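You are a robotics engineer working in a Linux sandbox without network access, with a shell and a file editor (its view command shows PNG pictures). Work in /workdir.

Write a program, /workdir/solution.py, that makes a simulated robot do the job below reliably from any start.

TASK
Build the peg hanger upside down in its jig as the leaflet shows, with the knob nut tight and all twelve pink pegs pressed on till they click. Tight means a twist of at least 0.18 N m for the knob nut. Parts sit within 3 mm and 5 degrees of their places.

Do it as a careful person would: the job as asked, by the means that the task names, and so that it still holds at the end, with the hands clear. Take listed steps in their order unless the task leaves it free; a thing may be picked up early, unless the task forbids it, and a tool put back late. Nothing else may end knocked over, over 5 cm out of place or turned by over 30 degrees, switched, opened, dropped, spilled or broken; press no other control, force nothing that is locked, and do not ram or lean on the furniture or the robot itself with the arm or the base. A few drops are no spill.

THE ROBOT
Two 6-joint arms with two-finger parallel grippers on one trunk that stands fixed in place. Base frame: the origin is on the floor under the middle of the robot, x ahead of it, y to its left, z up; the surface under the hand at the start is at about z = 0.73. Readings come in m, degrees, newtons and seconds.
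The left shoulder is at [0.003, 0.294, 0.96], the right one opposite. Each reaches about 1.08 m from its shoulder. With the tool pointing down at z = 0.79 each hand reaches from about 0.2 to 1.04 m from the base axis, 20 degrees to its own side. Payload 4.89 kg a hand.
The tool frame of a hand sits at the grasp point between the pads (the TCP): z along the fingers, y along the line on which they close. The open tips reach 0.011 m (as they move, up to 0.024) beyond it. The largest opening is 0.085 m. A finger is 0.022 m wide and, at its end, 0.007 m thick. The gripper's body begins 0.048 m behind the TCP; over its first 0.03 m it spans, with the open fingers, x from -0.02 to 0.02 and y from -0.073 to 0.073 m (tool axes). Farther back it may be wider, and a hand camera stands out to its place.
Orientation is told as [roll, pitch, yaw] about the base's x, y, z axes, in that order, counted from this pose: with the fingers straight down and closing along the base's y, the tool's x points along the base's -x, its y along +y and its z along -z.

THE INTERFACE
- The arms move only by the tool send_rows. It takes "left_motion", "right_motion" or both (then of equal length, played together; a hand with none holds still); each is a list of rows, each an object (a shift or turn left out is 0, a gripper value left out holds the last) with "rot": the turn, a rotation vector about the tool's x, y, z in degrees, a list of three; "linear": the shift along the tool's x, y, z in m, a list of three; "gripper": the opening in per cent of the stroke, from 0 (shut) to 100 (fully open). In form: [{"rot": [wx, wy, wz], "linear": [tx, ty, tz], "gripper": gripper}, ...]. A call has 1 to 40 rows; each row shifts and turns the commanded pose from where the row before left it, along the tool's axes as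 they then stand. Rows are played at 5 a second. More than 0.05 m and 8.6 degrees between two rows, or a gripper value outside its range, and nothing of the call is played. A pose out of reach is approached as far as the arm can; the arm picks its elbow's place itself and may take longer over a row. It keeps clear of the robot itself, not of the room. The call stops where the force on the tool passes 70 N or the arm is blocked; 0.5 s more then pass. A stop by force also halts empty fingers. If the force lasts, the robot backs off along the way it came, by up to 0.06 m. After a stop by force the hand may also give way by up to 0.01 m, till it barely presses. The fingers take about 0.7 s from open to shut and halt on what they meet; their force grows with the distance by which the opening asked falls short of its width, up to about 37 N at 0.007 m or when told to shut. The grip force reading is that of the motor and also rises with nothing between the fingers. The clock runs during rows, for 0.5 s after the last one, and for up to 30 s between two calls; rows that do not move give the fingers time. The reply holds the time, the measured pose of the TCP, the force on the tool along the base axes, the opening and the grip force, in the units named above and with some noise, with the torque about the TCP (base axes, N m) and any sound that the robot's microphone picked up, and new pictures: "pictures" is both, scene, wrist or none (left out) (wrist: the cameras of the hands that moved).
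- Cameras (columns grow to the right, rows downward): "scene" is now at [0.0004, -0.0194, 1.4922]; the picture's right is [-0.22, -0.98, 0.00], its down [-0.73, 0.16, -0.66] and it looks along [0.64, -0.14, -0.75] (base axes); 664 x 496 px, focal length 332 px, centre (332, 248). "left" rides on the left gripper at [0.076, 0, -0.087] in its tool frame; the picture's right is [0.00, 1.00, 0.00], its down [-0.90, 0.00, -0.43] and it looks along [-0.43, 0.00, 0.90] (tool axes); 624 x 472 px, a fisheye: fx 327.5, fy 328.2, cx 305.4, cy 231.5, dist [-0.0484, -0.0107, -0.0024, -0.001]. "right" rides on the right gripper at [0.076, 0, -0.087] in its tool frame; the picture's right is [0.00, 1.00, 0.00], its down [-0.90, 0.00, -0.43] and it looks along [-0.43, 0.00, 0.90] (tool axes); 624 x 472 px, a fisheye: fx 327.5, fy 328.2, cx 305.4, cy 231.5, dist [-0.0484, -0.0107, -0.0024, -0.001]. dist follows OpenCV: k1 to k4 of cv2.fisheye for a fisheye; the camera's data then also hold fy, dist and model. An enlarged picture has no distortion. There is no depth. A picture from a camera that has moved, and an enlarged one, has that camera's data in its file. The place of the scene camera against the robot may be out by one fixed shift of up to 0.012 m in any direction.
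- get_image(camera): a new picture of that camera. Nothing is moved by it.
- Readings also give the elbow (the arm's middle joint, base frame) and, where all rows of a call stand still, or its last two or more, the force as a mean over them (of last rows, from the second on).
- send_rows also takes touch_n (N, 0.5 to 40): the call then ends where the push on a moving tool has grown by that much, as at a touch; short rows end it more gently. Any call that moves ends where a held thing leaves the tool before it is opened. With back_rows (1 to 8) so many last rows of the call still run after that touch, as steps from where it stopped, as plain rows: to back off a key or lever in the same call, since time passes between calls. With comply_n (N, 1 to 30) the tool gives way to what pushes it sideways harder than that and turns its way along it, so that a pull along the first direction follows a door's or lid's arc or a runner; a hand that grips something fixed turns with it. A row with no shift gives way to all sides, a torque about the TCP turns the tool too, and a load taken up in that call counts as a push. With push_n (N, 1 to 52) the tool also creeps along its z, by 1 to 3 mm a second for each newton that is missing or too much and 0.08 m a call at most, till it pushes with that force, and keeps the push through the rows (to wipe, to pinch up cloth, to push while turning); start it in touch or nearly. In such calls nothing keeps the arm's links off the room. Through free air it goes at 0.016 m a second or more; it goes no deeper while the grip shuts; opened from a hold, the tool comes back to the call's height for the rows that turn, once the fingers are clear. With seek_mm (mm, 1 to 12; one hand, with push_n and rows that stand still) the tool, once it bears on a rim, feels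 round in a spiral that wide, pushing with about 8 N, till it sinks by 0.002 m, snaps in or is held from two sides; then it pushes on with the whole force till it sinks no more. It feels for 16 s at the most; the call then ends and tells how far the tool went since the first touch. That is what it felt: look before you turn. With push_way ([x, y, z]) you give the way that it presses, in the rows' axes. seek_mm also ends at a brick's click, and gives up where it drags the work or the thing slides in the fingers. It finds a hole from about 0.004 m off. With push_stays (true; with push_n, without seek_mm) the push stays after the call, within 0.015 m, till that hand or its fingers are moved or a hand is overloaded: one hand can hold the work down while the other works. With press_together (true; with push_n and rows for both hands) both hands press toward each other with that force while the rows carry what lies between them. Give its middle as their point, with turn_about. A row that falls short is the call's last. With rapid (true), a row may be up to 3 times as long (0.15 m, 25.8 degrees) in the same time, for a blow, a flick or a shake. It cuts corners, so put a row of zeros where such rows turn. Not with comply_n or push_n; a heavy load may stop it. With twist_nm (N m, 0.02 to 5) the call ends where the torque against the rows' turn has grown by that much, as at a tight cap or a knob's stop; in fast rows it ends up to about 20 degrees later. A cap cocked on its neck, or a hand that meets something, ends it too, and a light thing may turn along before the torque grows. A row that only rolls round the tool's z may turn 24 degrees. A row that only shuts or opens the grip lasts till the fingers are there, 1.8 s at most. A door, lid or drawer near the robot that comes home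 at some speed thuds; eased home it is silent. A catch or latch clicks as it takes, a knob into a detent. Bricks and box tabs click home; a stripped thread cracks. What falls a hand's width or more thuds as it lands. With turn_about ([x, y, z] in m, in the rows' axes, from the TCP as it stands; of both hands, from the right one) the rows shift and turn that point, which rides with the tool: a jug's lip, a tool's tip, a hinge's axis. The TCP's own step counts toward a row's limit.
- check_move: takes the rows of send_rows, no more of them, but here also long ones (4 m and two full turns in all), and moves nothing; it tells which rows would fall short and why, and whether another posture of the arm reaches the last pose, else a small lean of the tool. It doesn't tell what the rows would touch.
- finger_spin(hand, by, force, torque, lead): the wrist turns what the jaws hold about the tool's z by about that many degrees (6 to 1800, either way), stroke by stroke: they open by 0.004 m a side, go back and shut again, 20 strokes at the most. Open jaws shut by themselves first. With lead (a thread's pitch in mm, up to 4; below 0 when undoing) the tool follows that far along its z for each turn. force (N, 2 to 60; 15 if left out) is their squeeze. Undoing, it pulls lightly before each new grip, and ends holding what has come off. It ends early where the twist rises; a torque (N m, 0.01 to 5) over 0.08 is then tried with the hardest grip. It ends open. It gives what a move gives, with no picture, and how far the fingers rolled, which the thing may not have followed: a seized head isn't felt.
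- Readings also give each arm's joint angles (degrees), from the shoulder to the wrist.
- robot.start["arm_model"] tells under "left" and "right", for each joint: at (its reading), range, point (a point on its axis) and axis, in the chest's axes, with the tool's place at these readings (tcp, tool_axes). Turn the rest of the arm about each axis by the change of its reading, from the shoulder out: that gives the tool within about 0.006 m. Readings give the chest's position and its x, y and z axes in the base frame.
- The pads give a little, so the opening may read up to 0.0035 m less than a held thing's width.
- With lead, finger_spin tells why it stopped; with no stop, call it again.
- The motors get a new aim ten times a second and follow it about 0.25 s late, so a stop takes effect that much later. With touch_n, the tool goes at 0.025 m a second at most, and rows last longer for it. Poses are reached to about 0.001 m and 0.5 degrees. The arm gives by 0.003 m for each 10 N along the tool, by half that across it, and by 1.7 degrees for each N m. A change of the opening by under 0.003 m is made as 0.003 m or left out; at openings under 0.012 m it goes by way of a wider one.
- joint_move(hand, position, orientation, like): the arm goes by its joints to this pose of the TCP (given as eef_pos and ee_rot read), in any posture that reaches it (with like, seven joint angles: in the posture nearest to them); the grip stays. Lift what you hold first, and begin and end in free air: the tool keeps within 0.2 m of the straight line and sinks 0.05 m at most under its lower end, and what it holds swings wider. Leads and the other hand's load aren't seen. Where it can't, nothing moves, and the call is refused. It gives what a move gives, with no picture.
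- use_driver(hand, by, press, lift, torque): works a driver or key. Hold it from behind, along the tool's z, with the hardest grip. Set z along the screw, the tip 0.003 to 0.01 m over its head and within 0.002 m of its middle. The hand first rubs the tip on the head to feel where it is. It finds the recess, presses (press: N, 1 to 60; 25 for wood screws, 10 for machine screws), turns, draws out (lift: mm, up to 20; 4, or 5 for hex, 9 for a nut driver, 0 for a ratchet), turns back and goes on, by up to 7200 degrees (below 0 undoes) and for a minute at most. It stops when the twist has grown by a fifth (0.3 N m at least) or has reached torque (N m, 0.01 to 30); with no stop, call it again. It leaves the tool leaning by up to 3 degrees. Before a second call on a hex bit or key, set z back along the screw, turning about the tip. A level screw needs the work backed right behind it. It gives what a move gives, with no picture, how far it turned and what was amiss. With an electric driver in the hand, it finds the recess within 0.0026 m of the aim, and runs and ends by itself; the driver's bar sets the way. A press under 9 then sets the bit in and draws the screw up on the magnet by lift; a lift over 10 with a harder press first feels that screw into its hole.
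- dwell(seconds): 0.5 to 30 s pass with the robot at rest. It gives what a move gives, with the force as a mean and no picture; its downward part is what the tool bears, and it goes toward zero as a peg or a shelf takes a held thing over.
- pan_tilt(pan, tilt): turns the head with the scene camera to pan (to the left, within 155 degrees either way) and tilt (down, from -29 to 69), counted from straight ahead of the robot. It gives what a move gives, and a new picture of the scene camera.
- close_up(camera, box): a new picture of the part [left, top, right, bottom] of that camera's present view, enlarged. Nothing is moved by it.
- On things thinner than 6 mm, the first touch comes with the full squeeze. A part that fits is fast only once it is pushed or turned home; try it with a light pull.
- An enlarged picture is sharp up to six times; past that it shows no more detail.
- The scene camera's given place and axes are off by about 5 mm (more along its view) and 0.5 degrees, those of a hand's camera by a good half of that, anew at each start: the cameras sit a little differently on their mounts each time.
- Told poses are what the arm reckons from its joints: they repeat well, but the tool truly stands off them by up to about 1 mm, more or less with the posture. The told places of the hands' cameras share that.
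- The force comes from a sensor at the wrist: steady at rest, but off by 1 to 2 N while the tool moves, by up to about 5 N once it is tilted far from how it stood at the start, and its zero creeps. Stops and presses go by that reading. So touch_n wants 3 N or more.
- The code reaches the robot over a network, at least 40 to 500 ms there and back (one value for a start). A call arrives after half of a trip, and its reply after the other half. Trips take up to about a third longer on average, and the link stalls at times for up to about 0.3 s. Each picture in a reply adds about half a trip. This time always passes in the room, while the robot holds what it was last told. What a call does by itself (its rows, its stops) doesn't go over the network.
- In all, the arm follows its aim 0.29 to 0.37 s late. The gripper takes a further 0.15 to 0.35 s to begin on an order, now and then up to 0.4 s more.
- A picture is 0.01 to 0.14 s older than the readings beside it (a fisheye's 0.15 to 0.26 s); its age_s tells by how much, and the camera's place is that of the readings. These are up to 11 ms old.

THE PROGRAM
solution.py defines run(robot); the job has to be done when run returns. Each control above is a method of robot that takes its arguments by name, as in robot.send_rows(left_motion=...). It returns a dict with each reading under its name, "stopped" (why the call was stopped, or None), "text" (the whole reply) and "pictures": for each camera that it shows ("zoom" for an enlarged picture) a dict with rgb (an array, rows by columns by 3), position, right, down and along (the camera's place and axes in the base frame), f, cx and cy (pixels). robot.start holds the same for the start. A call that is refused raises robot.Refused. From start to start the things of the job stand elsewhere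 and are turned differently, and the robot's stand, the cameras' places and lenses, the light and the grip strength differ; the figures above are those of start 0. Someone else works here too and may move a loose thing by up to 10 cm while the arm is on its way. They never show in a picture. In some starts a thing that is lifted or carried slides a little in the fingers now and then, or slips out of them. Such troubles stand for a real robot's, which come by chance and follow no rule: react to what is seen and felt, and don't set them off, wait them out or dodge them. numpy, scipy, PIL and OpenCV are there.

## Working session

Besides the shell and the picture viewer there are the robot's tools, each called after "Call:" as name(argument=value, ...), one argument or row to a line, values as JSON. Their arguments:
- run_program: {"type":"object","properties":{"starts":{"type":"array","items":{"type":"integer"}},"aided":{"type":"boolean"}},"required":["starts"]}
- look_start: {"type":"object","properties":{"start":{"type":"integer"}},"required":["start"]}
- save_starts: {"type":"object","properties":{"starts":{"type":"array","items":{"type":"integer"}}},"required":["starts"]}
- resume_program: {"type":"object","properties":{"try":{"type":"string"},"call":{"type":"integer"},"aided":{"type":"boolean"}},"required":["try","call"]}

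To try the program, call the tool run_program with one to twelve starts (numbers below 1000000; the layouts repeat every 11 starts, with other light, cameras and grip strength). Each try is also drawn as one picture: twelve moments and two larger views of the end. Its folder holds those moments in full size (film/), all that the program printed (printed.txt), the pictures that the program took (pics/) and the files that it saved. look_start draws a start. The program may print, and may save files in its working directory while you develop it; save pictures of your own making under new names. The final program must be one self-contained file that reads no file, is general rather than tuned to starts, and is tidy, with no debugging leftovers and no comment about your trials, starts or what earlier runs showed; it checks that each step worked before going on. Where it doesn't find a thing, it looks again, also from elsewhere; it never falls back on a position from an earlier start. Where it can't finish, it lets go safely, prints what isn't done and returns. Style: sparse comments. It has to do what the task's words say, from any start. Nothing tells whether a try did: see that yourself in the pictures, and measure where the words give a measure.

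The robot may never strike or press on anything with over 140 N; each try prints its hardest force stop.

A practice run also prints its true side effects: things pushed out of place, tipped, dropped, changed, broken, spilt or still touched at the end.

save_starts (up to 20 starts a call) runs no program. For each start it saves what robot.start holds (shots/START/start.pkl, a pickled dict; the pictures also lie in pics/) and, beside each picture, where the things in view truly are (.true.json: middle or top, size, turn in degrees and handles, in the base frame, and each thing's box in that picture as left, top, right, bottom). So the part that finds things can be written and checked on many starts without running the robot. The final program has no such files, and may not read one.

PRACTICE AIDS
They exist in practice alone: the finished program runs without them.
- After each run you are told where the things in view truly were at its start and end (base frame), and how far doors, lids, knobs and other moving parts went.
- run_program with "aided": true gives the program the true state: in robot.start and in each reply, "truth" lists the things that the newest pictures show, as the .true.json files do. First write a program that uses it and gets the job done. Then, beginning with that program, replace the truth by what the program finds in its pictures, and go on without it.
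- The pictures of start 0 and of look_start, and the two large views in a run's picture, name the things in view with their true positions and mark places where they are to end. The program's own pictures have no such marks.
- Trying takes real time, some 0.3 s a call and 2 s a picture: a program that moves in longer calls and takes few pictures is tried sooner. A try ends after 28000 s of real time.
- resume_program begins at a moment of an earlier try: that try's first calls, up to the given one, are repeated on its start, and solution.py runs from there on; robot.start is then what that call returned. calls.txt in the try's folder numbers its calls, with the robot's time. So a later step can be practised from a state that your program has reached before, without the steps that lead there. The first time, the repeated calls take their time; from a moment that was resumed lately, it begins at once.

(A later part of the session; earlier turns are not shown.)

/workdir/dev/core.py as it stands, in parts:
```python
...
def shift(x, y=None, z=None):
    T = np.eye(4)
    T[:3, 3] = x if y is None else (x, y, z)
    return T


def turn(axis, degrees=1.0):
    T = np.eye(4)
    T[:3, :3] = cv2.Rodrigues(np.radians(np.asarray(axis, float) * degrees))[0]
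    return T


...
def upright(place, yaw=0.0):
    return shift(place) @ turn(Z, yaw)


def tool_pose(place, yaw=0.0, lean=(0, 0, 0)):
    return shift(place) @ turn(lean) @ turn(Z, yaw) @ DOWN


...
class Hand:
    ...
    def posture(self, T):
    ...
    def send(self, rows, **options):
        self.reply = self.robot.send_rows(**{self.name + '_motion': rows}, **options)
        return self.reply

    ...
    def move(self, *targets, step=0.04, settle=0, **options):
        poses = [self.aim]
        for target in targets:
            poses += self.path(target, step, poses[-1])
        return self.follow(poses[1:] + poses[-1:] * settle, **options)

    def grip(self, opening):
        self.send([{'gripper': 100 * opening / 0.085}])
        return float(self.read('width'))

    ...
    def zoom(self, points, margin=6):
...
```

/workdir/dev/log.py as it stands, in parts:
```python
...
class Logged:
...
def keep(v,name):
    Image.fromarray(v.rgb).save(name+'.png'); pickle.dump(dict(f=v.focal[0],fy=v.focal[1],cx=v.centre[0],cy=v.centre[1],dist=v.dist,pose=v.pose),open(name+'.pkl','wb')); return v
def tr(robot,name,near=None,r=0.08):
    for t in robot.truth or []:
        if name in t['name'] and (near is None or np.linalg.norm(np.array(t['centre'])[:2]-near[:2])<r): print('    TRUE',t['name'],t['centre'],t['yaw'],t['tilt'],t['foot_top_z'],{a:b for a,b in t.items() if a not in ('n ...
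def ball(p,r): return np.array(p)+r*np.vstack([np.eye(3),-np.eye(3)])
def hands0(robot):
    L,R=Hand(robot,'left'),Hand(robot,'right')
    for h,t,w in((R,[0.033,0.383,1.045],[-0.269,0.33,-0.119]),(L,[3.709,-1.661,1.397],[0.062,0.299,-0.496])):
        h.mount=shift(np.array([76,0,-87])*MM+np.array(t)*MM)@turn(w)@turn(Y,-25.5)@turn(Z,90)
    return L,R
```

View /workdir/v/a.png

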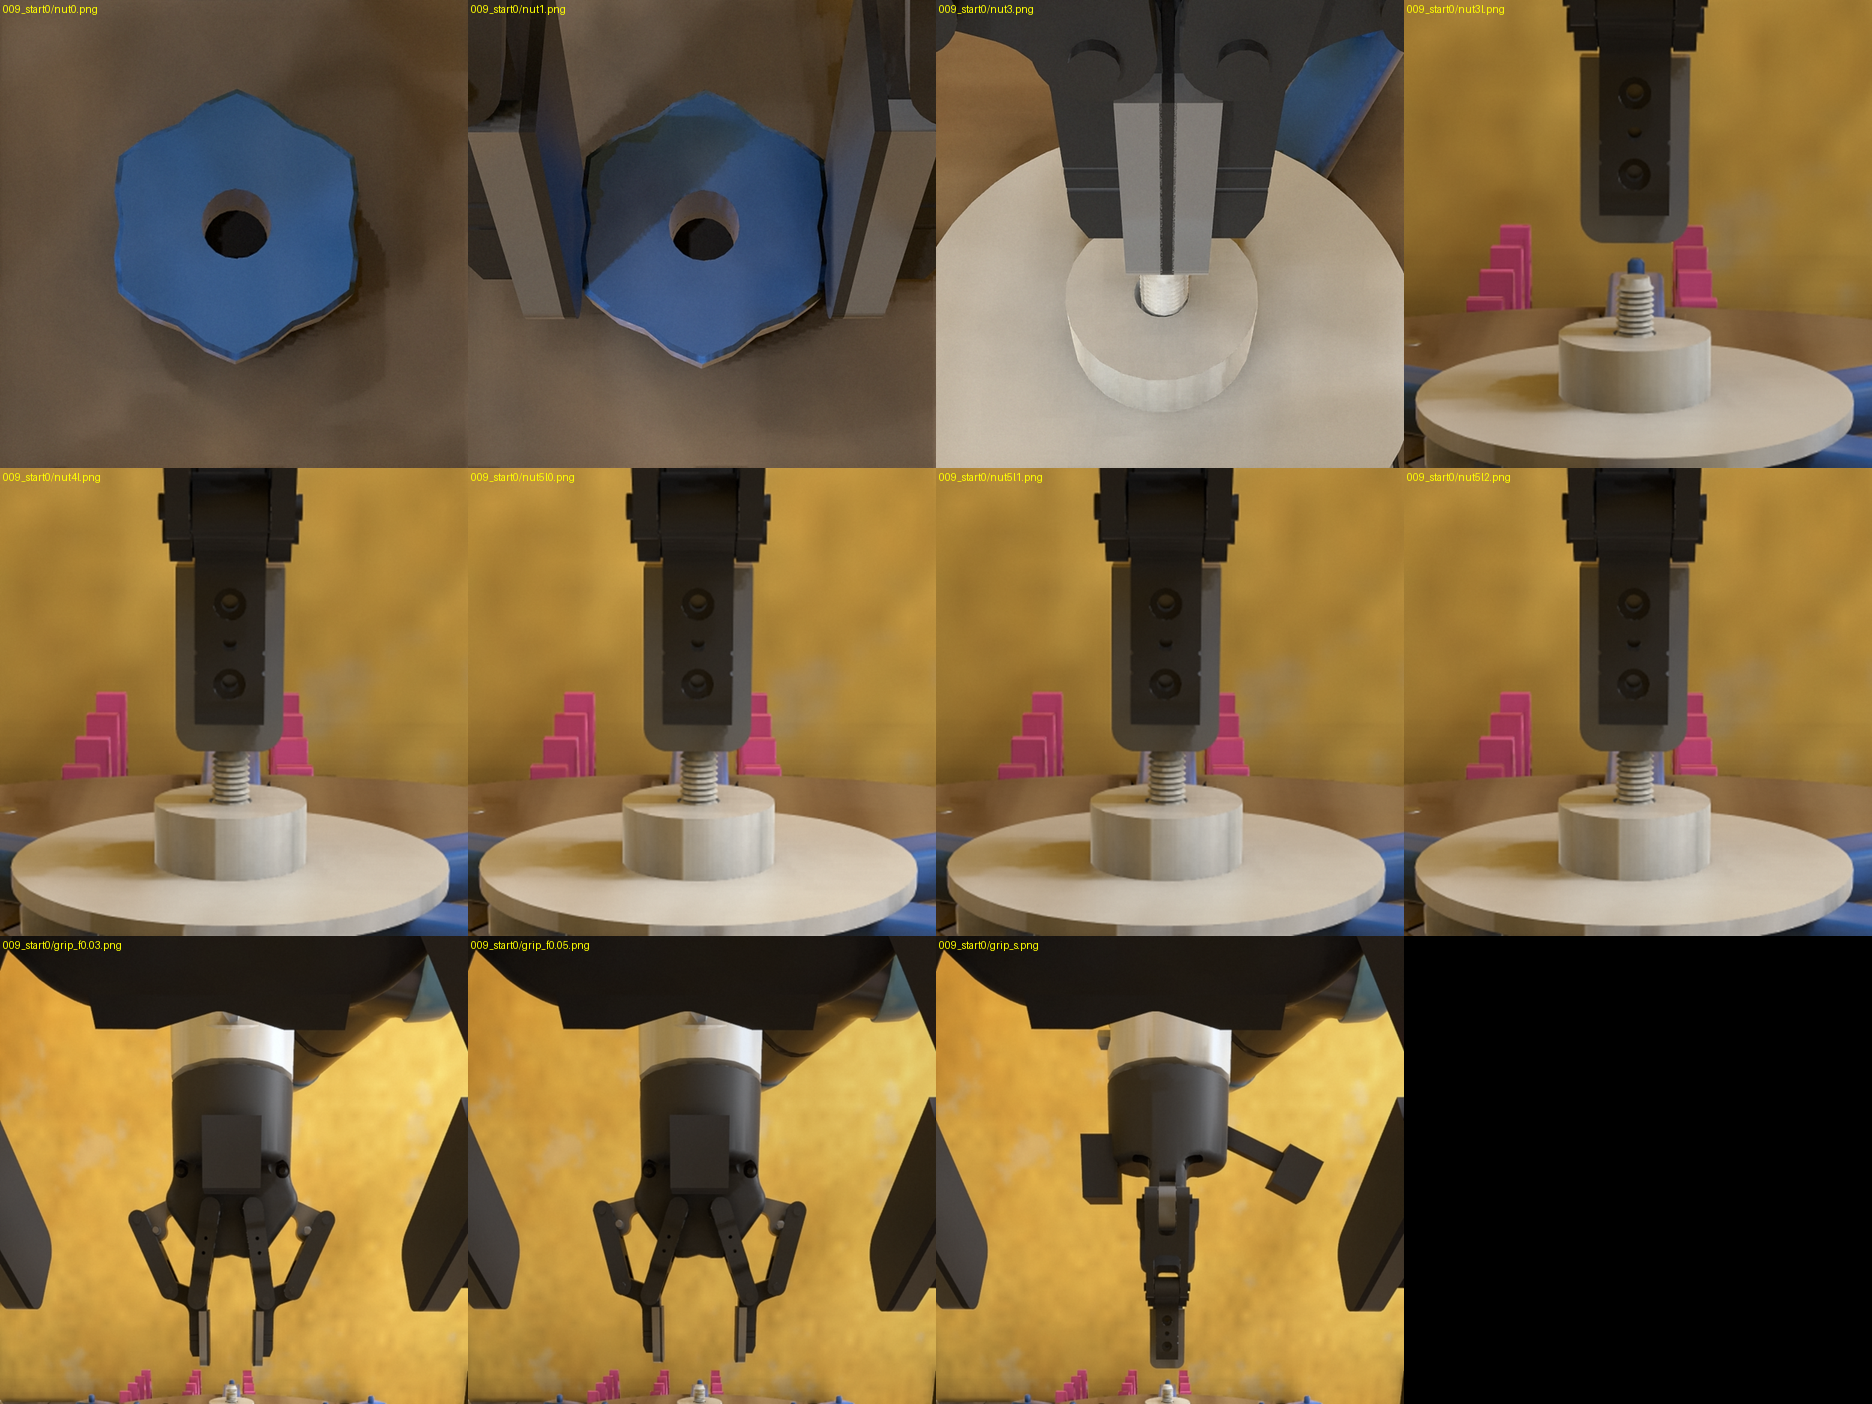

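```bash
cd /workdir; ls -la . dev runs; cat dev/core.py
```

```text
.:
total 44
drwxr-xr-x  8 agent agent  4096 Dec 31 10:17 .
drwxr-xr-x 22 root  root   4096 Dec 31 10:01 ..
drwxr-xr-x  2 agent agent  4096 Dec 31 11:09 dev
drwxr-xr-x  2 agent agent  4096 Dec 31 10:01 pics
drwxr-xr-x 10 agent agent  4096 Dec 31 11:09 runs
drwxr-xr-x 13 agent agent  4096 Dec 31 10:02 shots
-rw-r--r--  1 agent agent 11681 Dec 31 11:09 solution.py
drwxr-xr-x  3 agent agent  4096 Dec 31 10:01 start0
drwxr-xr-x  2 agent agent  4096 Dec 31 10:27 v

dev:
total 100
drwxr-xr-x 2 agent agent 4096 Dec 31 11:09 .
drwxr-xr-x 8 agent agent 4096 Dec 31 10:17 ..
-rw-r--r-- 1 agent agent 4568 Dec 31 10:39 base.py
-rw-r--r-- 1 agent agent  244 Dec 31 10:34 cal0_left.pkl
-rw-r--r-- 1 agent agent  244 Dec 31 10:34 cal0_right.pkl
-rw-r--r-- 1 agent agent 2913 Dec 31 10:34 cal1.py
-rw-r--r-- 1 agent agent 1552 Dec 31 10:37 cal2.py
-rw-r--r-- 1 agent agent 7433 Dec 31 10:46 core.py
-rw-r--r-- 1 agent agent 1678 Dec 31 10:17 e1.py
-rw-r--r-- 1 agent agent 1285 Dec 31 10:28 e2.py
-rw-r--r-- 1 agent agent  985 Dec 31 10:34 e3.py
-rw-r--r-- 1 agent agent 1960 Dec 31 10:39 e4.py
-rw-r--r-- 1 agent agent  804 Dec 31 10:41 e5.py
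-rw-r--r-- 1 agent agent 1591 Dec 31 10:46 e6.py
-rw-r--r-- 1 agent agent 2034 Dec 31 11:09 e7.py
-rw-r--r-- 1 agent agent 1246 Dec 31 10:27 geo.py
-rw-r--r-- 1 agent agent 2227 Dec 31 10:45 kin.py
-rw-r--r-- 1 agent agent 2214 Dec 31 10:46 log.py
-rw-r--r-- 1 agent agent  665 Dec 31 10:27 mont.py
-rw-r--r-- 1 agent agent  196 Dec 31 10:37 mount0_left.pkl
-rw-r--r-- 1 agent agent  196 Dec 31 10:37 mount0_right.pkl
-rw-r--r-- 1 agent agent 1057 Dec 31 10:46 ortho.py
-rw-r--r-- 1 agent agent  628 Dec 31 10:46 t.py

runs:
total 40
drwxr-xr-x 10 agent agent 4096 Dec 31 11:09 .
drwxr-xr-x  8 agent agent 4096 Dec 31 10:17 ..
drwxr-xr-x  3 agent agent 4096 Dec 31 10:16 002_start1
drwxr-xr-x  4 agent agent 4096 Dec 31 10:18 003_start0
drwxr-xr-x  4 agent agent 4096 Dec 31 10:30 004_start0
drwxr-xr-x  4 agent agent 4096 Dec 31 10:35 005_start0
drwxr-xr-x  4 agent agent 4096 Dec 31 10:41 006_start0
drwxr-xr-x  4 agent agent 4096 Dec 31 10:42 007_start0
drwxr-xr-x  4 agent agent 4096 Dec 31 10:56 008_start0
drwxr-xr-x  4 agent agent 4096 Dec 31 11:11 009_start0
import cv2
import numpy as np
from scipy import ndimage
from scipy.optimize import least_squares
from scipy.spatial.transform import Rotation

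MM = 0.001
X, Y, Z = np.eye(3)
DOWN = np.diag([-1.0, 1.0, -1.0, 1.0])


def shift(x, y=None, z=None):
    T = np.eye(4)
    T[:3, 3] = x if y is None else (x, y, z)
    return T


def turn(axis, degrees=1.0):
    T = np.eye(4)
    T[:3, :3] = cv2.Rodrigues(np.radians(np.asarray(axis, float) * degrees))[0]
    return T


def inv(T):
    return np.linalg.inv(T)


def apply(T, points):
    return np.asarray(points, float) @ T[:3, :3].T + T[:3, 3]


def norm(v):
    return np.linalg.norm(v, axis=-1)


def unit(v):
    return v / np.maximum(norm(v), 1e-12)[..., None]


def rotvec(T):
    return Rotation.from_matrix(T[:3, :3]).as_rotvec(degrees=True)


def wrap(angle, period=360.0):
    return (angle + period / 2) % period - period / 2


def bearing(v):
    return np.degrees(np.arctan2(v[1], v[0]))


def angle_between(a, b):
    return np.degrees(np.arccos(np.clip(a @ b, -1, 1)))


def swing(a, b):
    """The rotation vector of the least turn from direction a to direction b."""
    return unit(np.cross(a, b)) * angle_between(a, b)


def upright(place, yaw=0.0):
    return shift(place) @ turn(Z, yaw)


def tool_pose(place, yaw=0.0, lean=(0, 0, 0)):
    return shift(place) @ turn(lean) @ turn(Z, yaw) @ DOWN


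def lean_and_yaw(T):
    lean = swing(-Z, T[:3, 2])
    return lean, bearing(-(turn(-lean) @ T)[:, 0])


class View:
    """A picture with the pose of its camera (x right, y down, z along)."""

    def __init__(self, picture, pose=None):
        self.rgb = picture['rgb']
        self.focal = np.array([picture['f'], picture.get('fy', picture['f'])])
        self.centre = np.array([picture['cx'], picture['cy']])
        self.dist = picture.get('dist')
        if pose is None:
            pose = shift(picture['position'])
            axes = np.array([picture['right'], picture['down'], picture['along']]).T
            pose[:3, :3] = Rotation.from_matrix(axes).as_matrix()
        self.pose = pose

    def bend(self, theta):
        return np.polyval([*self.dist[::-1], 1.0], theta ** 2)

    def project(self, points):
        c = (points - self.pose[:3, 3]) @ self.pose[:3, :3]
        if self.dist is None:
            scale = 1 / np.maximum(c[..., 2], 1e-3)
        else:
            r = np.maximum(norm(c[..., :2]), 1e-9)
            theta = np.minimum(np.arctan2(r, c[..., 2]), 1.4)
            scale = theta * self.bend(theta) / r
        return c[..., :2] * scale[..., None] * self.focal + self.centre

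    def rays(self, pixels):
        xy = (np.asarray(pixels, float) - self.centre) / self.focal
        if self.dist is not None:
            theta = r = np.maximum(norm(xy), 1e-9)
            for _ in range(10):
                theta = np.minimum(r / self.bend(theta), 1.4)
            xy = xy * (np.tan(theta) / r)[..., None]
        return unit(np.concatenate([xy, np.ones_like(xy[..., :1])], -1)) @ self.pose[:3, :3].T

    def on_level(self, pixels, z):
        rays, eye = self.rays(pixels), self.pose[:3, 3]
        return eye + rays * ((z - eye[2]) / rays[..., 2])[..., None]


CAMERA_MOUNT = shift(0.076, 0, -0.087) @ turn(Y, -25.5) @ turn(Z, 90)
UPPER_ARM, FOREARM, WRIST_OFFSET, WRIST_LINK, TOOL_LENGTH = 0.425, 0.392, 0.134, 0.1, 0.242


class Hand:
    def __init__(self, robot, name):
        self.robot, self.name = robot, name
        self.side = 1 if name == 'right' else -1
        self.base = np.array([0.06, -0.42 * self.side, 0.96])
        self.lens = dict(rgb=np.zeros((472, 624, 3), np.uint8), f=327.5, fy=328.2, cx=305.4, cy=231.5, dist=[-0.0484, -0.0107, -0.0024, -0.001])
        self.mount = CAMERA_MOUNT
        self.reply = robot.start
        self.aim, self.samples = self.pose, 1

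    def read(self, key):
        return np.array(self.reply[f'{self.name}_{key}'])

    @property
    def pose(self):
        T = shift(self.read('eef_pos'))
        T[:3, :3] = Rotation.from_euler('xyz', self.read('ee_rot'), degrees=True).as_matrix()
        return T @ DOWN

    def posture(self, T):
        z = T[:3, 2]
        wrist = T[:3, 3] - TOOL_LENGTH * z - self.base
        pan = np.arctan2(wrist[1], wrist[0]) - self.side * np.arcsin(min(1, WRIST_OFFSET / norm(wrist[:2])))
        across = np.array([-np.sin(pan), np.cos(pan), 0])
        link = unit(np.cross(z, across))
        end = wrist - WRIST_LINK * link - self.side * WRIST_OFFSET * across
        roll = np.degrees(np.arctan2(link @ T[:3, 1], -link @ T[:3, 0]))
        return dict(pan=np.degrees(pan), roll=roll, span=norm(end), forearm=end + self.base, fold=angle_between(z, across))

    def path(self, target, step=0.04, start=None):
        start = self.aim if start is None else start
        (lean0, yaw0), (lean1, yaw1) = lean_and_yaw(start), lean_and_yaw(target)
        a, b = self.posture(start), self.posture(target)
        guess = (b['pan'] - a['pan']) - (b['roll'] - a['roll'])
        yaw = guess + wrap(yaw1 - yaw0 - guess)
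        way = target[:3, 3] - start[:3, 3]
        count = max(1, int(np.ceil(max(norm(way) / step, (abs(yaw) + norm(lean1 - lean0)) / 8.3))))
        return [tool_pose(start[:3, 3] + s * way, yaw0 + s * yaw, lean0 + s * (lean1 - lean0))
                for s in np.arange(1, count + 1) / count]

    def rows(self, poses):
        steps = [inv(a) @ b for a, b in zip([self.aim] + poses, poses)]
        return [{'linear': s[:3, 3].tolist(), 'rot': rotvec(s).tolist()} for s in steps]

    def send(self, rows, **options):
        self.reply = self.robot.send_rows(**{self.name + '_motion': rows}, **options)
        return self.reply

    def follow(self, poses, opening=None, **options):
        for i in range(0, len(poses), 40):
            rows = self.rows(poses[i:i + 40])
            if opening is not None:
                rows[0]['gripper'] = 100 * opening / 0.085
            reply = self.send(rows, **options)
            if reply['stopped'] or 'out of reach' in reply['text'] or 'push_n' in options or 'comply_n' in options:
                self.aim, self.samples = self.pose, 1
                return False
            self.aim = poses[i:i + 40][-1]
        if not options and norm(self.read('contact_force')) < 4:
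            error = inv(self.aim) @ self.pose
            self.aim = self.aim @ shift(error[:3, 3] / self.samples) @ turn(rotvec(error) / self.samples)
            self.samples = min(self.samples + 1, 6)
        return True

    def move(self, *targets, step=0.04, settle=0, **options):
        poses = [self.aim]
        for target in targets:
            poses += self.path(target, step, poses[-1])
        return self.follow(poses[1:] + poses[-1:] * settle, **options)

    def grip(self, opening):
        self.send([{'gripper': 100 * opening / 0.085}])
        return float(self.read('width'))

    def look(self):
        return View(self.robot.get_image(camera=self.name)['pictures'][self.name], self.pose @ self.mount)

    def zoom(self, points, margin=6):
        pose = self.pose @ self.mount
        pixels = View(self.lens, pose).project(np.array(points))
        limit = np.array(self.lens['rgb'].shape[1::-1]) - 1
        low = np.clip(pixels.min(0) - margin, 0, limit - 20)
        high = np.clip(pixels.max(0) + margin, low + 20, limit)
        reply = self.robot.close_up(camera=self.name, box=[int(v) for v in (*low, *high)])
        return View(reply['pictures']['zoom'], pose)
```

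```bash
cd /workdir; cat dev/log.py; cat dev/e6.py; cat dev/e7.py; cat dev/mont.py
```

```text
import pickle
from PIL import Image
np.set_printoptions(precision=4,suppress=True,linewidth=200)
STD=('time','left_eef','left_ee_rot','left_contact','left_torque','left_width','left_gripper','left_joint','left_elbow','right_eef','right_ee_rot','right_contact','right_torque','right_width','right_gripper','right_joint','right_elbow','chest','head pan','left joints allow','right joints allow','left_mean','right_mean','stops so far')
class Logged:
    def __init__(s,robot): s.r=robot; s.start=robot.start; s.Refused=robot.Refused; s.n=0; s.truth=robot.start.get('truth')
    def __getattr__(s,name):
        def f(**k):
            r=getattr(s.r,name)(**k); s.n+=1
            if r.get('truth') and r.get('pictures'): s.truth=r['truth']
            if 'left_eef_pos' in r:
                h=k.get('hand','left' if 'left_motion' in k else 'right')
                print('#%d'%s.n,h[0],len(k.get(h+'_motion',[])) or name,{a:(np.round(b,2).tolist() if a=='push_way' else b) for a,b in k.items() if 'motion' not in a} or '','t',r['time'],r[h+'_eef_pos'],r[h+'_ee_rot'],'F',r.get(h+'_mean force',r[h+'_contact_force']),'T',r[h+'_torque'],'w',r[h+'_width'],r[h+'_gripper_force'],'STOP' if r['stopped'] else '',[l for l in r['text'].split('\n') if not l.startswith(STD)] or '')
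            return r
        return f
def keep(v,name):
    Image.fromarray(v.rgb).save(name+'.png'); pickle.dump(dict(f=v.focal[0],fy=v.focal[1],cx=v.centre[0],cy=v.centre[1],dist=v.dist,pose=v.pose),open(name+'.pkl','wb')); return v
def tr(robot,name,near=None,r=0.08):
    for t in robot.truth or []:
        if name in t['name'] and (near is None or np.linalg.norm(np.array(t['centre'])[:2]-near[:2])<r): print('    TRUE',t['name'],t['centre'],t['yaw'],t['tilt'],t['foot_top_z'],{a:b for a,b in t.items() if a not in ('name','centre','yaw','tilt','size','box','foot_top_z')} or '')
def ball(p,r): return np.array(p)+r*np.vstack([np.eye(3),-np.eye(3)])
def hands0(robot):
    L,R=Hand(robot,'left'),Hand(robot,'right')
    for h,t,w in((R,[0.033,0.383,1.045],[-0.269,0.33,-0.119]),(L,[3.709,-1.661,1.397],[0.062,0.299,-0.496])):
        h.mount=shift(np.array([76,0,-87])*MM+np.array(t)*MM)@turn(w)@turn(Y,-25.5)@turn(Z,90)
    return L,R
def run(robot):
    robot=Logged(robot);L,R=hands0(robot)
    H=np.array([.51955,-.13985,.8103]);o=np.array([-.0004,.0001,.0003])
    arms=[t for t in robot.truth if 'arm' in t['name']]
    up=lambda T,d:shift(0,0,d)@T
    for k,(t,a) in enumerate(zip(arms,(-90,-30,-150,30,150,90))):
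        G=tool_pose(np.r_[t['centre'][:2],.7565]+o,t['yaw'])
        L.move(up(G,.15),up(G,.05),opening=.036,settle=2); keep(L.zoom(ball(t['centre'],.07)),f'arm{k}_0')
        L.move(G,step=.015);L.grip(0)
        P=tool_pose(H+[.085*np.cos(np.radians(a)),.085*np.sin(np.radians(a)),.0265],a)
        L.move(up(G,.14),up(P,.06),up(P,.016),settle=2);print(L.posture(L.pose),L.read('joint angles'))
        keep(L.zoom(ball(apply(L.pose,[.04,0,.02]),.035)),f'arm{k}_1');tr(robot,'arm',P[:3,3],.02)
        L.move(up(P,-.003),step=.002,touch_n=4)
        L.send([{}]*3)
        L.grip(.03);L.move(up(P,.07),settle=2);keep(L.look(),f'arm{k}_2');tr(robot,'arm',P[:3,3],.02)
    L.move(tool_pose([.45,.2,1.0]))
    H=np.array([.51917,-.13975,.8093]);o=np.array([-.0008,.0004,-.0007])
    G=tool_pose(np.r_[.371,-.33,.7595]+o,0)
    R.move(tool_pose([.45,-.33,1.0]),up(G,.15),up(G,.05),opening=.05,settle=2);keep(R.zoom(ball([.371,-.33,.74],.05)),'cov_0')
    R.move(G,step=.015);R.grip(0)
    P=tool_pose(H+[0,0,.0415],0)
    R.move(up(G,.14),up(P,.05),up(P,.034),settle=2);keep(R.zoom(ball(apply(R.pose,[0,0,.02]),.05)),'cov_1');tr(robot,'cover')
    R.move(up(P,-.003),step=.002,touch_n=4);R.send([{}]*3)
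    R.grip(.05);R.move(up(P,.07),settle=2);keep(R.zoom(ball(H+[0,0,.02],.05)),'cov_2');tr(robot,'cover')
def run(robot):
    robot=Logged(robot);L,R=hands0(robot)
    up=lambda T,d:shift(0,0,d)@T
    H=np.array([.51917,-.13975,.8093]);o=np.array([-.0008,.0004,-.0007])
    N=np.array([.374,-.518,.73])+o
    best=None
    for yaw in (2,62,122):
        for l in range(0,36,5):
            T=tool_pose(N+[0,0,.009],yaw)@turn(Y,l)@shift(0,0,-.0225+(.0075-.011*np.sin(np.radians(l)))/np.cos(np.radians(l)))
            p=R.posture(T)
            if p['forearm'][1]>-.515 and p['span']>.16:
                print(yaw,l,p)
                if best is None or l<best[0]: best=(l,T,yaw)
                break
    G=best[1]
    R.move(tool_pose([.45,-.38,.93],best[2]),shift(0.03,.05,.11)@G,up(G,.04),opening=.05,settle=2);keep(R.zoom(ball(N+[0,0,.01],.03)),'nut0')
    R.move(G,step=.01);R.grip(0);keep(R.zoom(ball(N+[0,0,.01],.03)),'nut1')
    S=np.array([.40,-.40,.73])+o;M=upright(S,-best[2])@shift(-N)
    R.move(up(G,.015),up(M@G,.015));R.move(up(M@G,-.002),step=.003,touch_n=4);R.grip(.05);R.move(up(M@G,.04))
    G=tool_pose(S+[0,0,.0265],0)
    R.move(up(G,.04),settle=2);keep(R.zoom(ball(S+[0,0,.01],.03)),'nut2');tr(robot,'nut')
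    R.move(G,step=.01);R.grip(0)
    P=tool_pose(H+[0,0,.041+.0265],0)
    R.move(shift(.02,.02,.15)@G,up(P,.025),up(P,.005),settle=2);keep(R.zoom(ball(H+[0,0,.05],.03)),'nut3');tr(robot,'nut')
    L.move(tool_pose([.52,.10,.93],-90,[-50,0,0]),opening=.085,settle=2)
    keep(L.zoom(ball(H+[0,0,.05],.03)),'nut3l')
    R.move(up(P,-.012),step=.001,touch_n=4);R.send([{}]*3)
    keep(L.zoom(ball(H+[0,0,.05],.03)),'nut4l');tr(robot,'nut')
    for i in range(3):
        r=R.reply=robot.finger_spin(hand='right',by=(360,1800,1800)[i],lead=1.25,torque=0.25)
        keep(L.zoom(ball(H+[0,0,.05],.03)),f'nut5l{i}');tr(robot,'nut')
    R.aim=R.pose;R.samples=1
    R.move(up(R.aim,.05))
    for w in (.03,.05):
        R.move(tool_pose(H+[0,0,.08],90),opening=w,settle=3);keep(L.zoom(ball(H+[0,0,.16],.12)),f'grip_f{w}')
    R.move(tool_pose(H+[0,0,.08],0),settle=2);keep(L.zoom(ball(H+[0,0,.16],.12)),f'grip_s')
import sys
from PIL import Image, ImageDraw
def mont(out,files,cols=3,rot=0,scale=1.0):
    ims=[Image.open(f).convert('RGB') for f in files]
    ims=[i.rotate(rot).resize((int(i.width*scale),int(i.height*scale)),Image.LANCZOS) for i in ims]
    w=max(i.width for i in ims);h=max(i.height for i in ims)
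    W=Image.new('RGB',(w*cols,h*((len(ims)+cols-1)//cols)))
    for k,(i,f) in enumerate(zip(ims,files)):
        ImageDraw.Draw(i).text((3,3),'/'.join(f.split('/')[-2:]),fill=(255,255,0))
        W.paste(i,((k%cols)*w,(k//cols)*h))
    W.save(out)
if __name__=='__main__':
    mont(sys.argv[1],sys.argv[5:],int(sys.argv[2]),int(sys.argv[3]),float(sys.argv[4]))
```

View /workdir/start0/pics/000_scene.png

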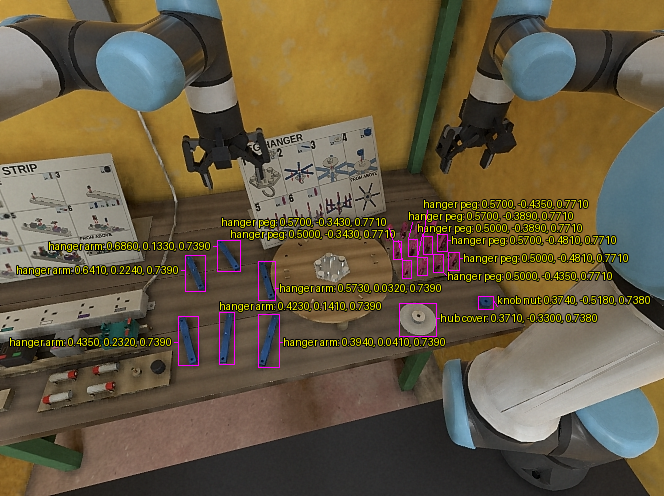

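```bash
cd /workdir; cat runs/009_start0/printed.txt | cut -c1-420; ls runs/009_start0; python3 dev/mont.py v/m.png 3 0 0.7 runs/009_start0/nut0.png runs/009_start0/nut1.png runs/009_start0/nut2.png runs/009_start0/grip_f0.03.png runs/009_start0/grip_f0.05.png runs/009_start0/grip_s.png
```

```text
62 25 {'pan': np.float64(-21.546829094491073), 'roll': np.float64(-82.88623307670359), 'span': np.float64(0.24057514550505277), 'forearm': array([ 0.283 , -0.508 ,  0.9804]), 'fold': np.float64(114.83083563517094)}
#1 r 17  t 158.0 [0.3767, -0.5102, 0.7965] [0.3, 24.9, 61.9] F [1.15, -1.51, -0.12] T [0.11, 0.16, -0.1] w 0.0495 0.1  
#3 r 5  t 160.4 [0.3769, -0.5108, 0.7553] [-0.2, 25.3, 62.1] F [1.0, -1.4, 0.1] T [0.17, 0.13, -0.09] w 0.0495 0.0  
#4 r 1  t 162.7 [0.3768, -0.5107, 0.7554] [-0.2, 25.3, 62.1] F [0.92, -1.4, 0.46] T [0.18, 0.1, -0.09] w 0.0337 37.1  
#6 r 12  t 166.0 [0.4019, -0.4198, 0.7711] [0.4, 23.1, 11.2] F [0.6, -1.1, -1.0] T [0.13, 0.12, -0.09] w 0.0 27.9 STOP ['stopped in row 11 (right hand): the held thing left the tool; the commanded pose is now the measured one']
#7 r 10 {'touch_n': 4} t 167.8 [0.4038, -0.4141, 0.766] [0.2, 23.8, 7.2] F [0.7, -0.4, -0.4] T [0.07, 0.13, -0.06] w 0.0 27.2 STOP ["stopped in row 5 (right hand): the force on the tool changed by as much as was asked; the commanded pose now lies on the row's line, as far along as the tool got"]
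#8 r 1  t 169.4 [0.4033, -0.4136, 0.7659] [0.2, 23.8, 6.7] F [0.86, -0.67, -0.43] T [0.13, 0.19, -0.09] w 0.0502 0.0  
#9 r 2  t 170.6 [0.4067, -0.3993, 0.7957] [-0.1, 25.1, -0.6] F [0.4, -0.9, -1.7] T [0.12, 0.16, -0.09] w 0.0502 0.0  
#10 r 6  t 172.7 [0.3991, -0.3993, 0.7963] [0.2, -0.2, -0.1] F [0.69, -0.76, -0.24] T [0.1, 0.08, 0.0] w 0.0502 0.1  
    TRUE knob nut [0.381, -0.439, 0.738] 144.0 0 [0.73, 0.746] 
#12 r 5  t 175.1 [0.4012, -0.3999, 0.7576] [-0.1, -0.3, 0.0] F [1.6, -0.6, 5.0] T [0.0, 0.07, 0.04] w 0.0515 0.7  
#13 r 1  t 176.7 [0.3992, -0.3997, 0.7559] [0.3, -0.1, 0.0] F [0.92, -0.49, 1.43] T [0.1, 0.02, 0.01] w 0.0 21.5  
#14 r 14  t 180.3 [0.5196, -0.1396, 0.8822] [0.3, -0.1, 0.1] F [0.48, -0.46, -0.09] T [0.11, 0.02, 0.0] w 0.0 20.9  
    TRUE knob nut [0.387, -0.446, 0.738] 158.0 0 [0.73, 0.746] 
#16 l 19  t 185.5 [0.5197, 0.1, 0.9304] [0.2, -50.2, -90.2] F [-1.82, 3.48, 0.39] T [-0.3, -0.16, 0.19] w 0.0851 0.0  
#18 r 18 {'touch_n': 4} t 189.2 [0.5195, -0.1398, 0.8737] [0.3, -0.1, 0.0] F [0.4, -0.4, 0.3] T [0.06, 0.01, 0.03] w 0.0 21.7 STOP ["stopped in row 12 (right hand): the force on the tool changed by as much as was asked; the commanded pose now lies on the row's line, as far along as the tool got"]
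#19 r 3  t 190.6 [0.5195, -0.1398, 0.8737] [0.3, -0.1, 0.0] F [0.14, -0.5, 0.09] T [0.05, 0.01, 0.02] w 0.0 21.5  
    TRUE knob nut [0.387, -0.446, 0.738] 158.0 0 [0.73, 0.746] 
#21 r finger_spin {'hand': 'right', 'by': 360, 'lead': 1.25, 'torque': 0.25} t 193.5 [0.5195, -0.1398, 0.8737] [0.3, -0.1, 0.0] F [0.09, -0.46, 0.02] T [0.04, -0.01, 0.03] w 0.0 21.0 STOP ['fingers rolled: 0.0', 'strokes: 0', 'stopped: the jaws are shut, and hold nothing']
    TRUE knob nut [0.387, -0.446, 0.738] 158.0 0 [0.73, 0.746] 
#23 r finger_spin {'hand': 'right', 'by': 1800, 'lead': 1.25, 'torque': 0.25} t 196.4 [0.5195, -0.1398, 0.8737] [0.3, -0.1, 0.0] F [0.03, -0.44, 0.01] T [0.08, -0.01, 0.03] w 0.0 21.3 STOP ['fingers rolled: 0.0', 'strokes: 0', 'stopped: the jaws are shut, and hold nothing']
    TRUE knob nut [0.387, -0.446, 0.738] 158.0 0 [0.73, 0.746] 
#25 r finger_spin {'hand': 'right', 'by': 1800, 'lead': 1.25, 'torque': 0.25} t 199.2 [0.5195, -0.1398, 0.8737] [0.3, -0.1, 0.0] F [0.04, -0.36, 0.01] T [0.03, 0.01, 0.02] w 0.0 21.4 STOP ['fingers rolled: 0.0', 'strokes: 0', 'stopped: the jaws are shut, and hold nothing']
    TRUE knob nut [0.387, -0.446, 0.738] 158.0 0 [0.73, 0.746] 
#27 r 2  t 201.0 [0.5185, -0.1396, 0.924] [0.3, -0.1, 0.0] F [0.2, -0.1, -0.5] T [0.02, 0.02, 0.01] w 0.0 21.7  
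#28 r 14  t 204.6 [0.5196, -0.1398, 0.8887] [0.1, 0.3, 90.1] F [0.28, -0.48, -0.16] T [0.07, 0.02, 0.02] w 0.03 0.1  
#30 r 4  t 206.8 [0.5196, -0.1398, 0.8887] [0.1, 0.3, 90.1] F [0.19, -0.57, -0.22] T [0.08, -0.01, 0.03] w 0.0502 0.0  
#32 r 13  t 210.8 [0.5195, -0.1398, 0.8888] [0.0, 0.1, -0.1] F [0.44, -0.38, -0.17] T [0.08, 0.07, 0.01] w 0.0502 0.2  
calls.txt
film
film.png
grip_f0.03.pkl
grip_f0.03.png
grip_f0.05.pkl
grip_f0.05.png
grip_s.pkl
grip_s.png
nut0.pkl
nut0.png
nut1.pkl
nut1.png
nut2.pkl
nut2.png
nut3.pkl
nut3.png
nut3l.pkl
nut3l.png
nut4l.pkl
nut4l.png
nut5l0.pkl
nut5l0.png
nut5l1.pkl
nut5l1.png
nut5l2.pkl
nut5l2.png
pics
printed.txt
solution.py
```

View /workdir/v/m.png

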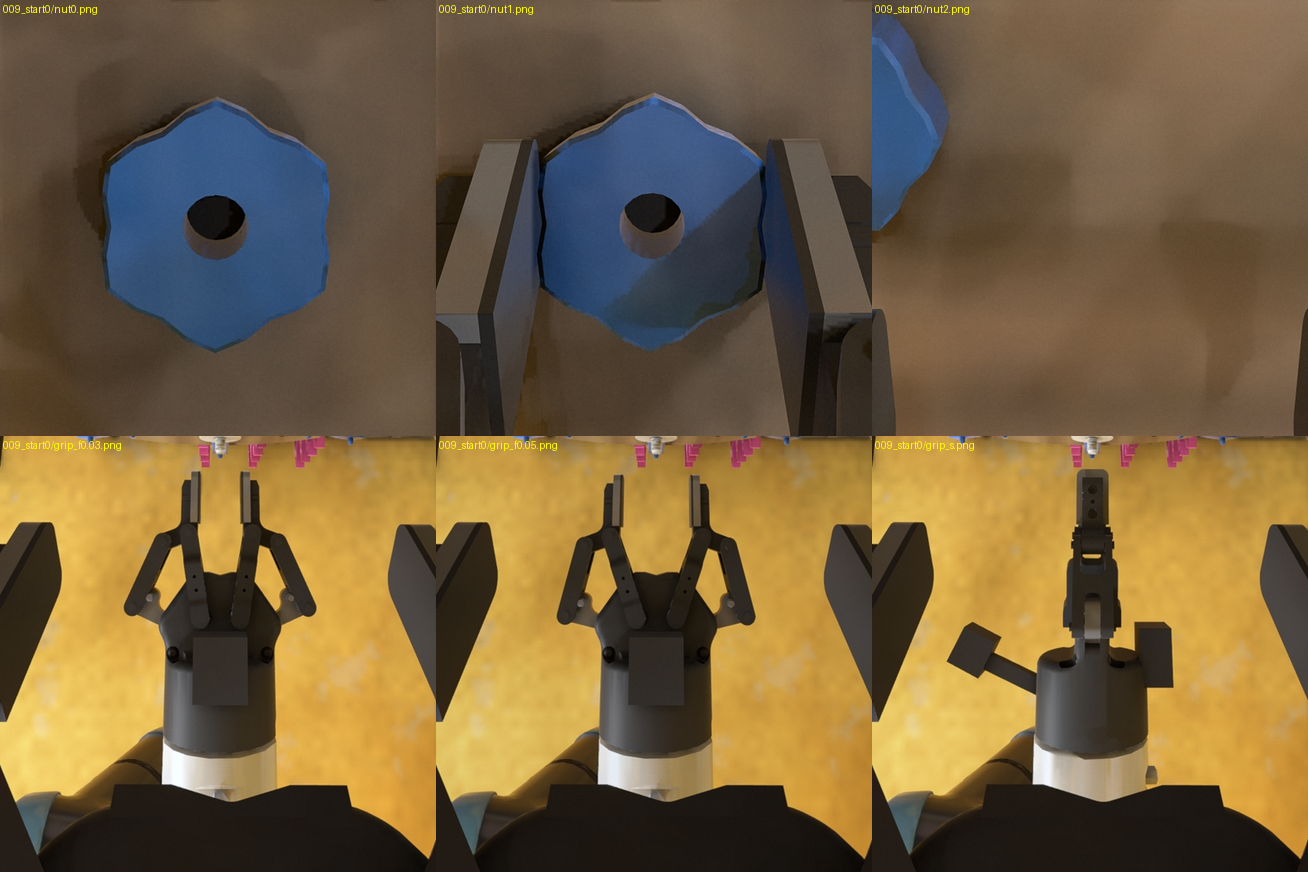

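```bash
cd /workdir; tail -5 runs/009_start0/calls.txt | cut -c1-200; cat > dev/e8.py <<'EOF'
def run(robot):
    robot=Logged(robot);L,R=hands0(robot)
    up=lambda T,d:shift(0,0,d)@T
    H=np.array([.51917,-.13975,.8093]);o=np.array([-.0008,.0004,-.0007])
    N=np.array([.374,-.518,.73])+o
    l=25;yaw=62
    G=tool_pose(N+[0,0,.009],yaw)@turn(Y,l)@shift(0,0,-.0225+(.0075-.009*np.sin(np.radians(l)))/np.cos(np.radians(l)))
    R.move(tool_pose([.45,-.38,.93],yaw),shift(0.03,.05,.11)@G,up(G,.04),opening=.05,settle=2)
    R.move(G,step=.01);R.grip(0);keep(R.zoom(ball(N+[0,0,.01],.03)),'nut1')
    S=np.array([.41,-.39,.73])+o;M=upright(S,0)@shift(-N)
    R.move(up(G,.015),settle=2);keep(R.zoom(ball(N+[0,0,.025],.03)),'nut1b');tr(robot,'nut')
    R.move(up(M@G,.015),settle=2);keep(R.zoom(ball(S+[0,0,.025],.03)),'nut1c');tr(robot,'nut')
    R.move(up(M@G,-.002),step=.003,touch_n=4);R.grip(.05);R.move(up(M@G,.04))
    G=tool_pose(S+[0,0,.0265],0)
    R.move(up(G,.04),settle=2);keep(R.zoom(ball(S+[0,0,.01],.03)),'nut2');tr(robot,'nut')
    S=np.r_[[t for t in robot.truth if 'nut' in t['name']][0]['centre'][:2],.73]+o
    G=tool_pose(S+[0,0,.0255],0);print(R.posture(G))
    R.move(up(G,.04));R.move(G,step=.01);R.grip(0)
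    P=tool_pose(H+[0,0,.041+.0255],0)
    R.move(shift(.02,.02,.15)@G,up(P,.025),up(P,.005),settle=2);keep(R.zoom(ball(H+[0,0,.05],.03)),'nut3');tr(robot,'nut')
    L.move(tool_pose([.52,.10,.93],-90,[-50,0,0]),opening=.085,settle=2)
    keep(L.zoom(ball(H+[0,0,.05],.03)),'nut3l')
    R.move(up(P,-.012),step=.001,touch_n=4);R.send([{}]*3)
    keep(L.zoom(ball(H+[0,0,.05],.03)),'nut4l');tr(robot,'nut')
    for i in range(3):
        r=R.reply=robot.finger_spin(hand='right',by=(360,1800,1800)[i],lead=1.25,torque=0.25)
        keep(L.zoom(ball(H+[0,0,.05],.03)),f'nut5l{i}');tr(robot,'nut')
    R.aim=R.pose;R.samples=1
    R.move(up(R.aim,.05))
    keep(L.zoom(ball(H+[0,0,.05],.03)),f'nut6l');tr(robot,'nut')
EOF
cat dev/core.py dev/log.py dev/e8.py > solution.py
```

```text
107 204.8 s close_up
108 206.8 s send_rows
109 207.0 s close_up
110 210.8 s send_rows
111 210.9 s close_up
```

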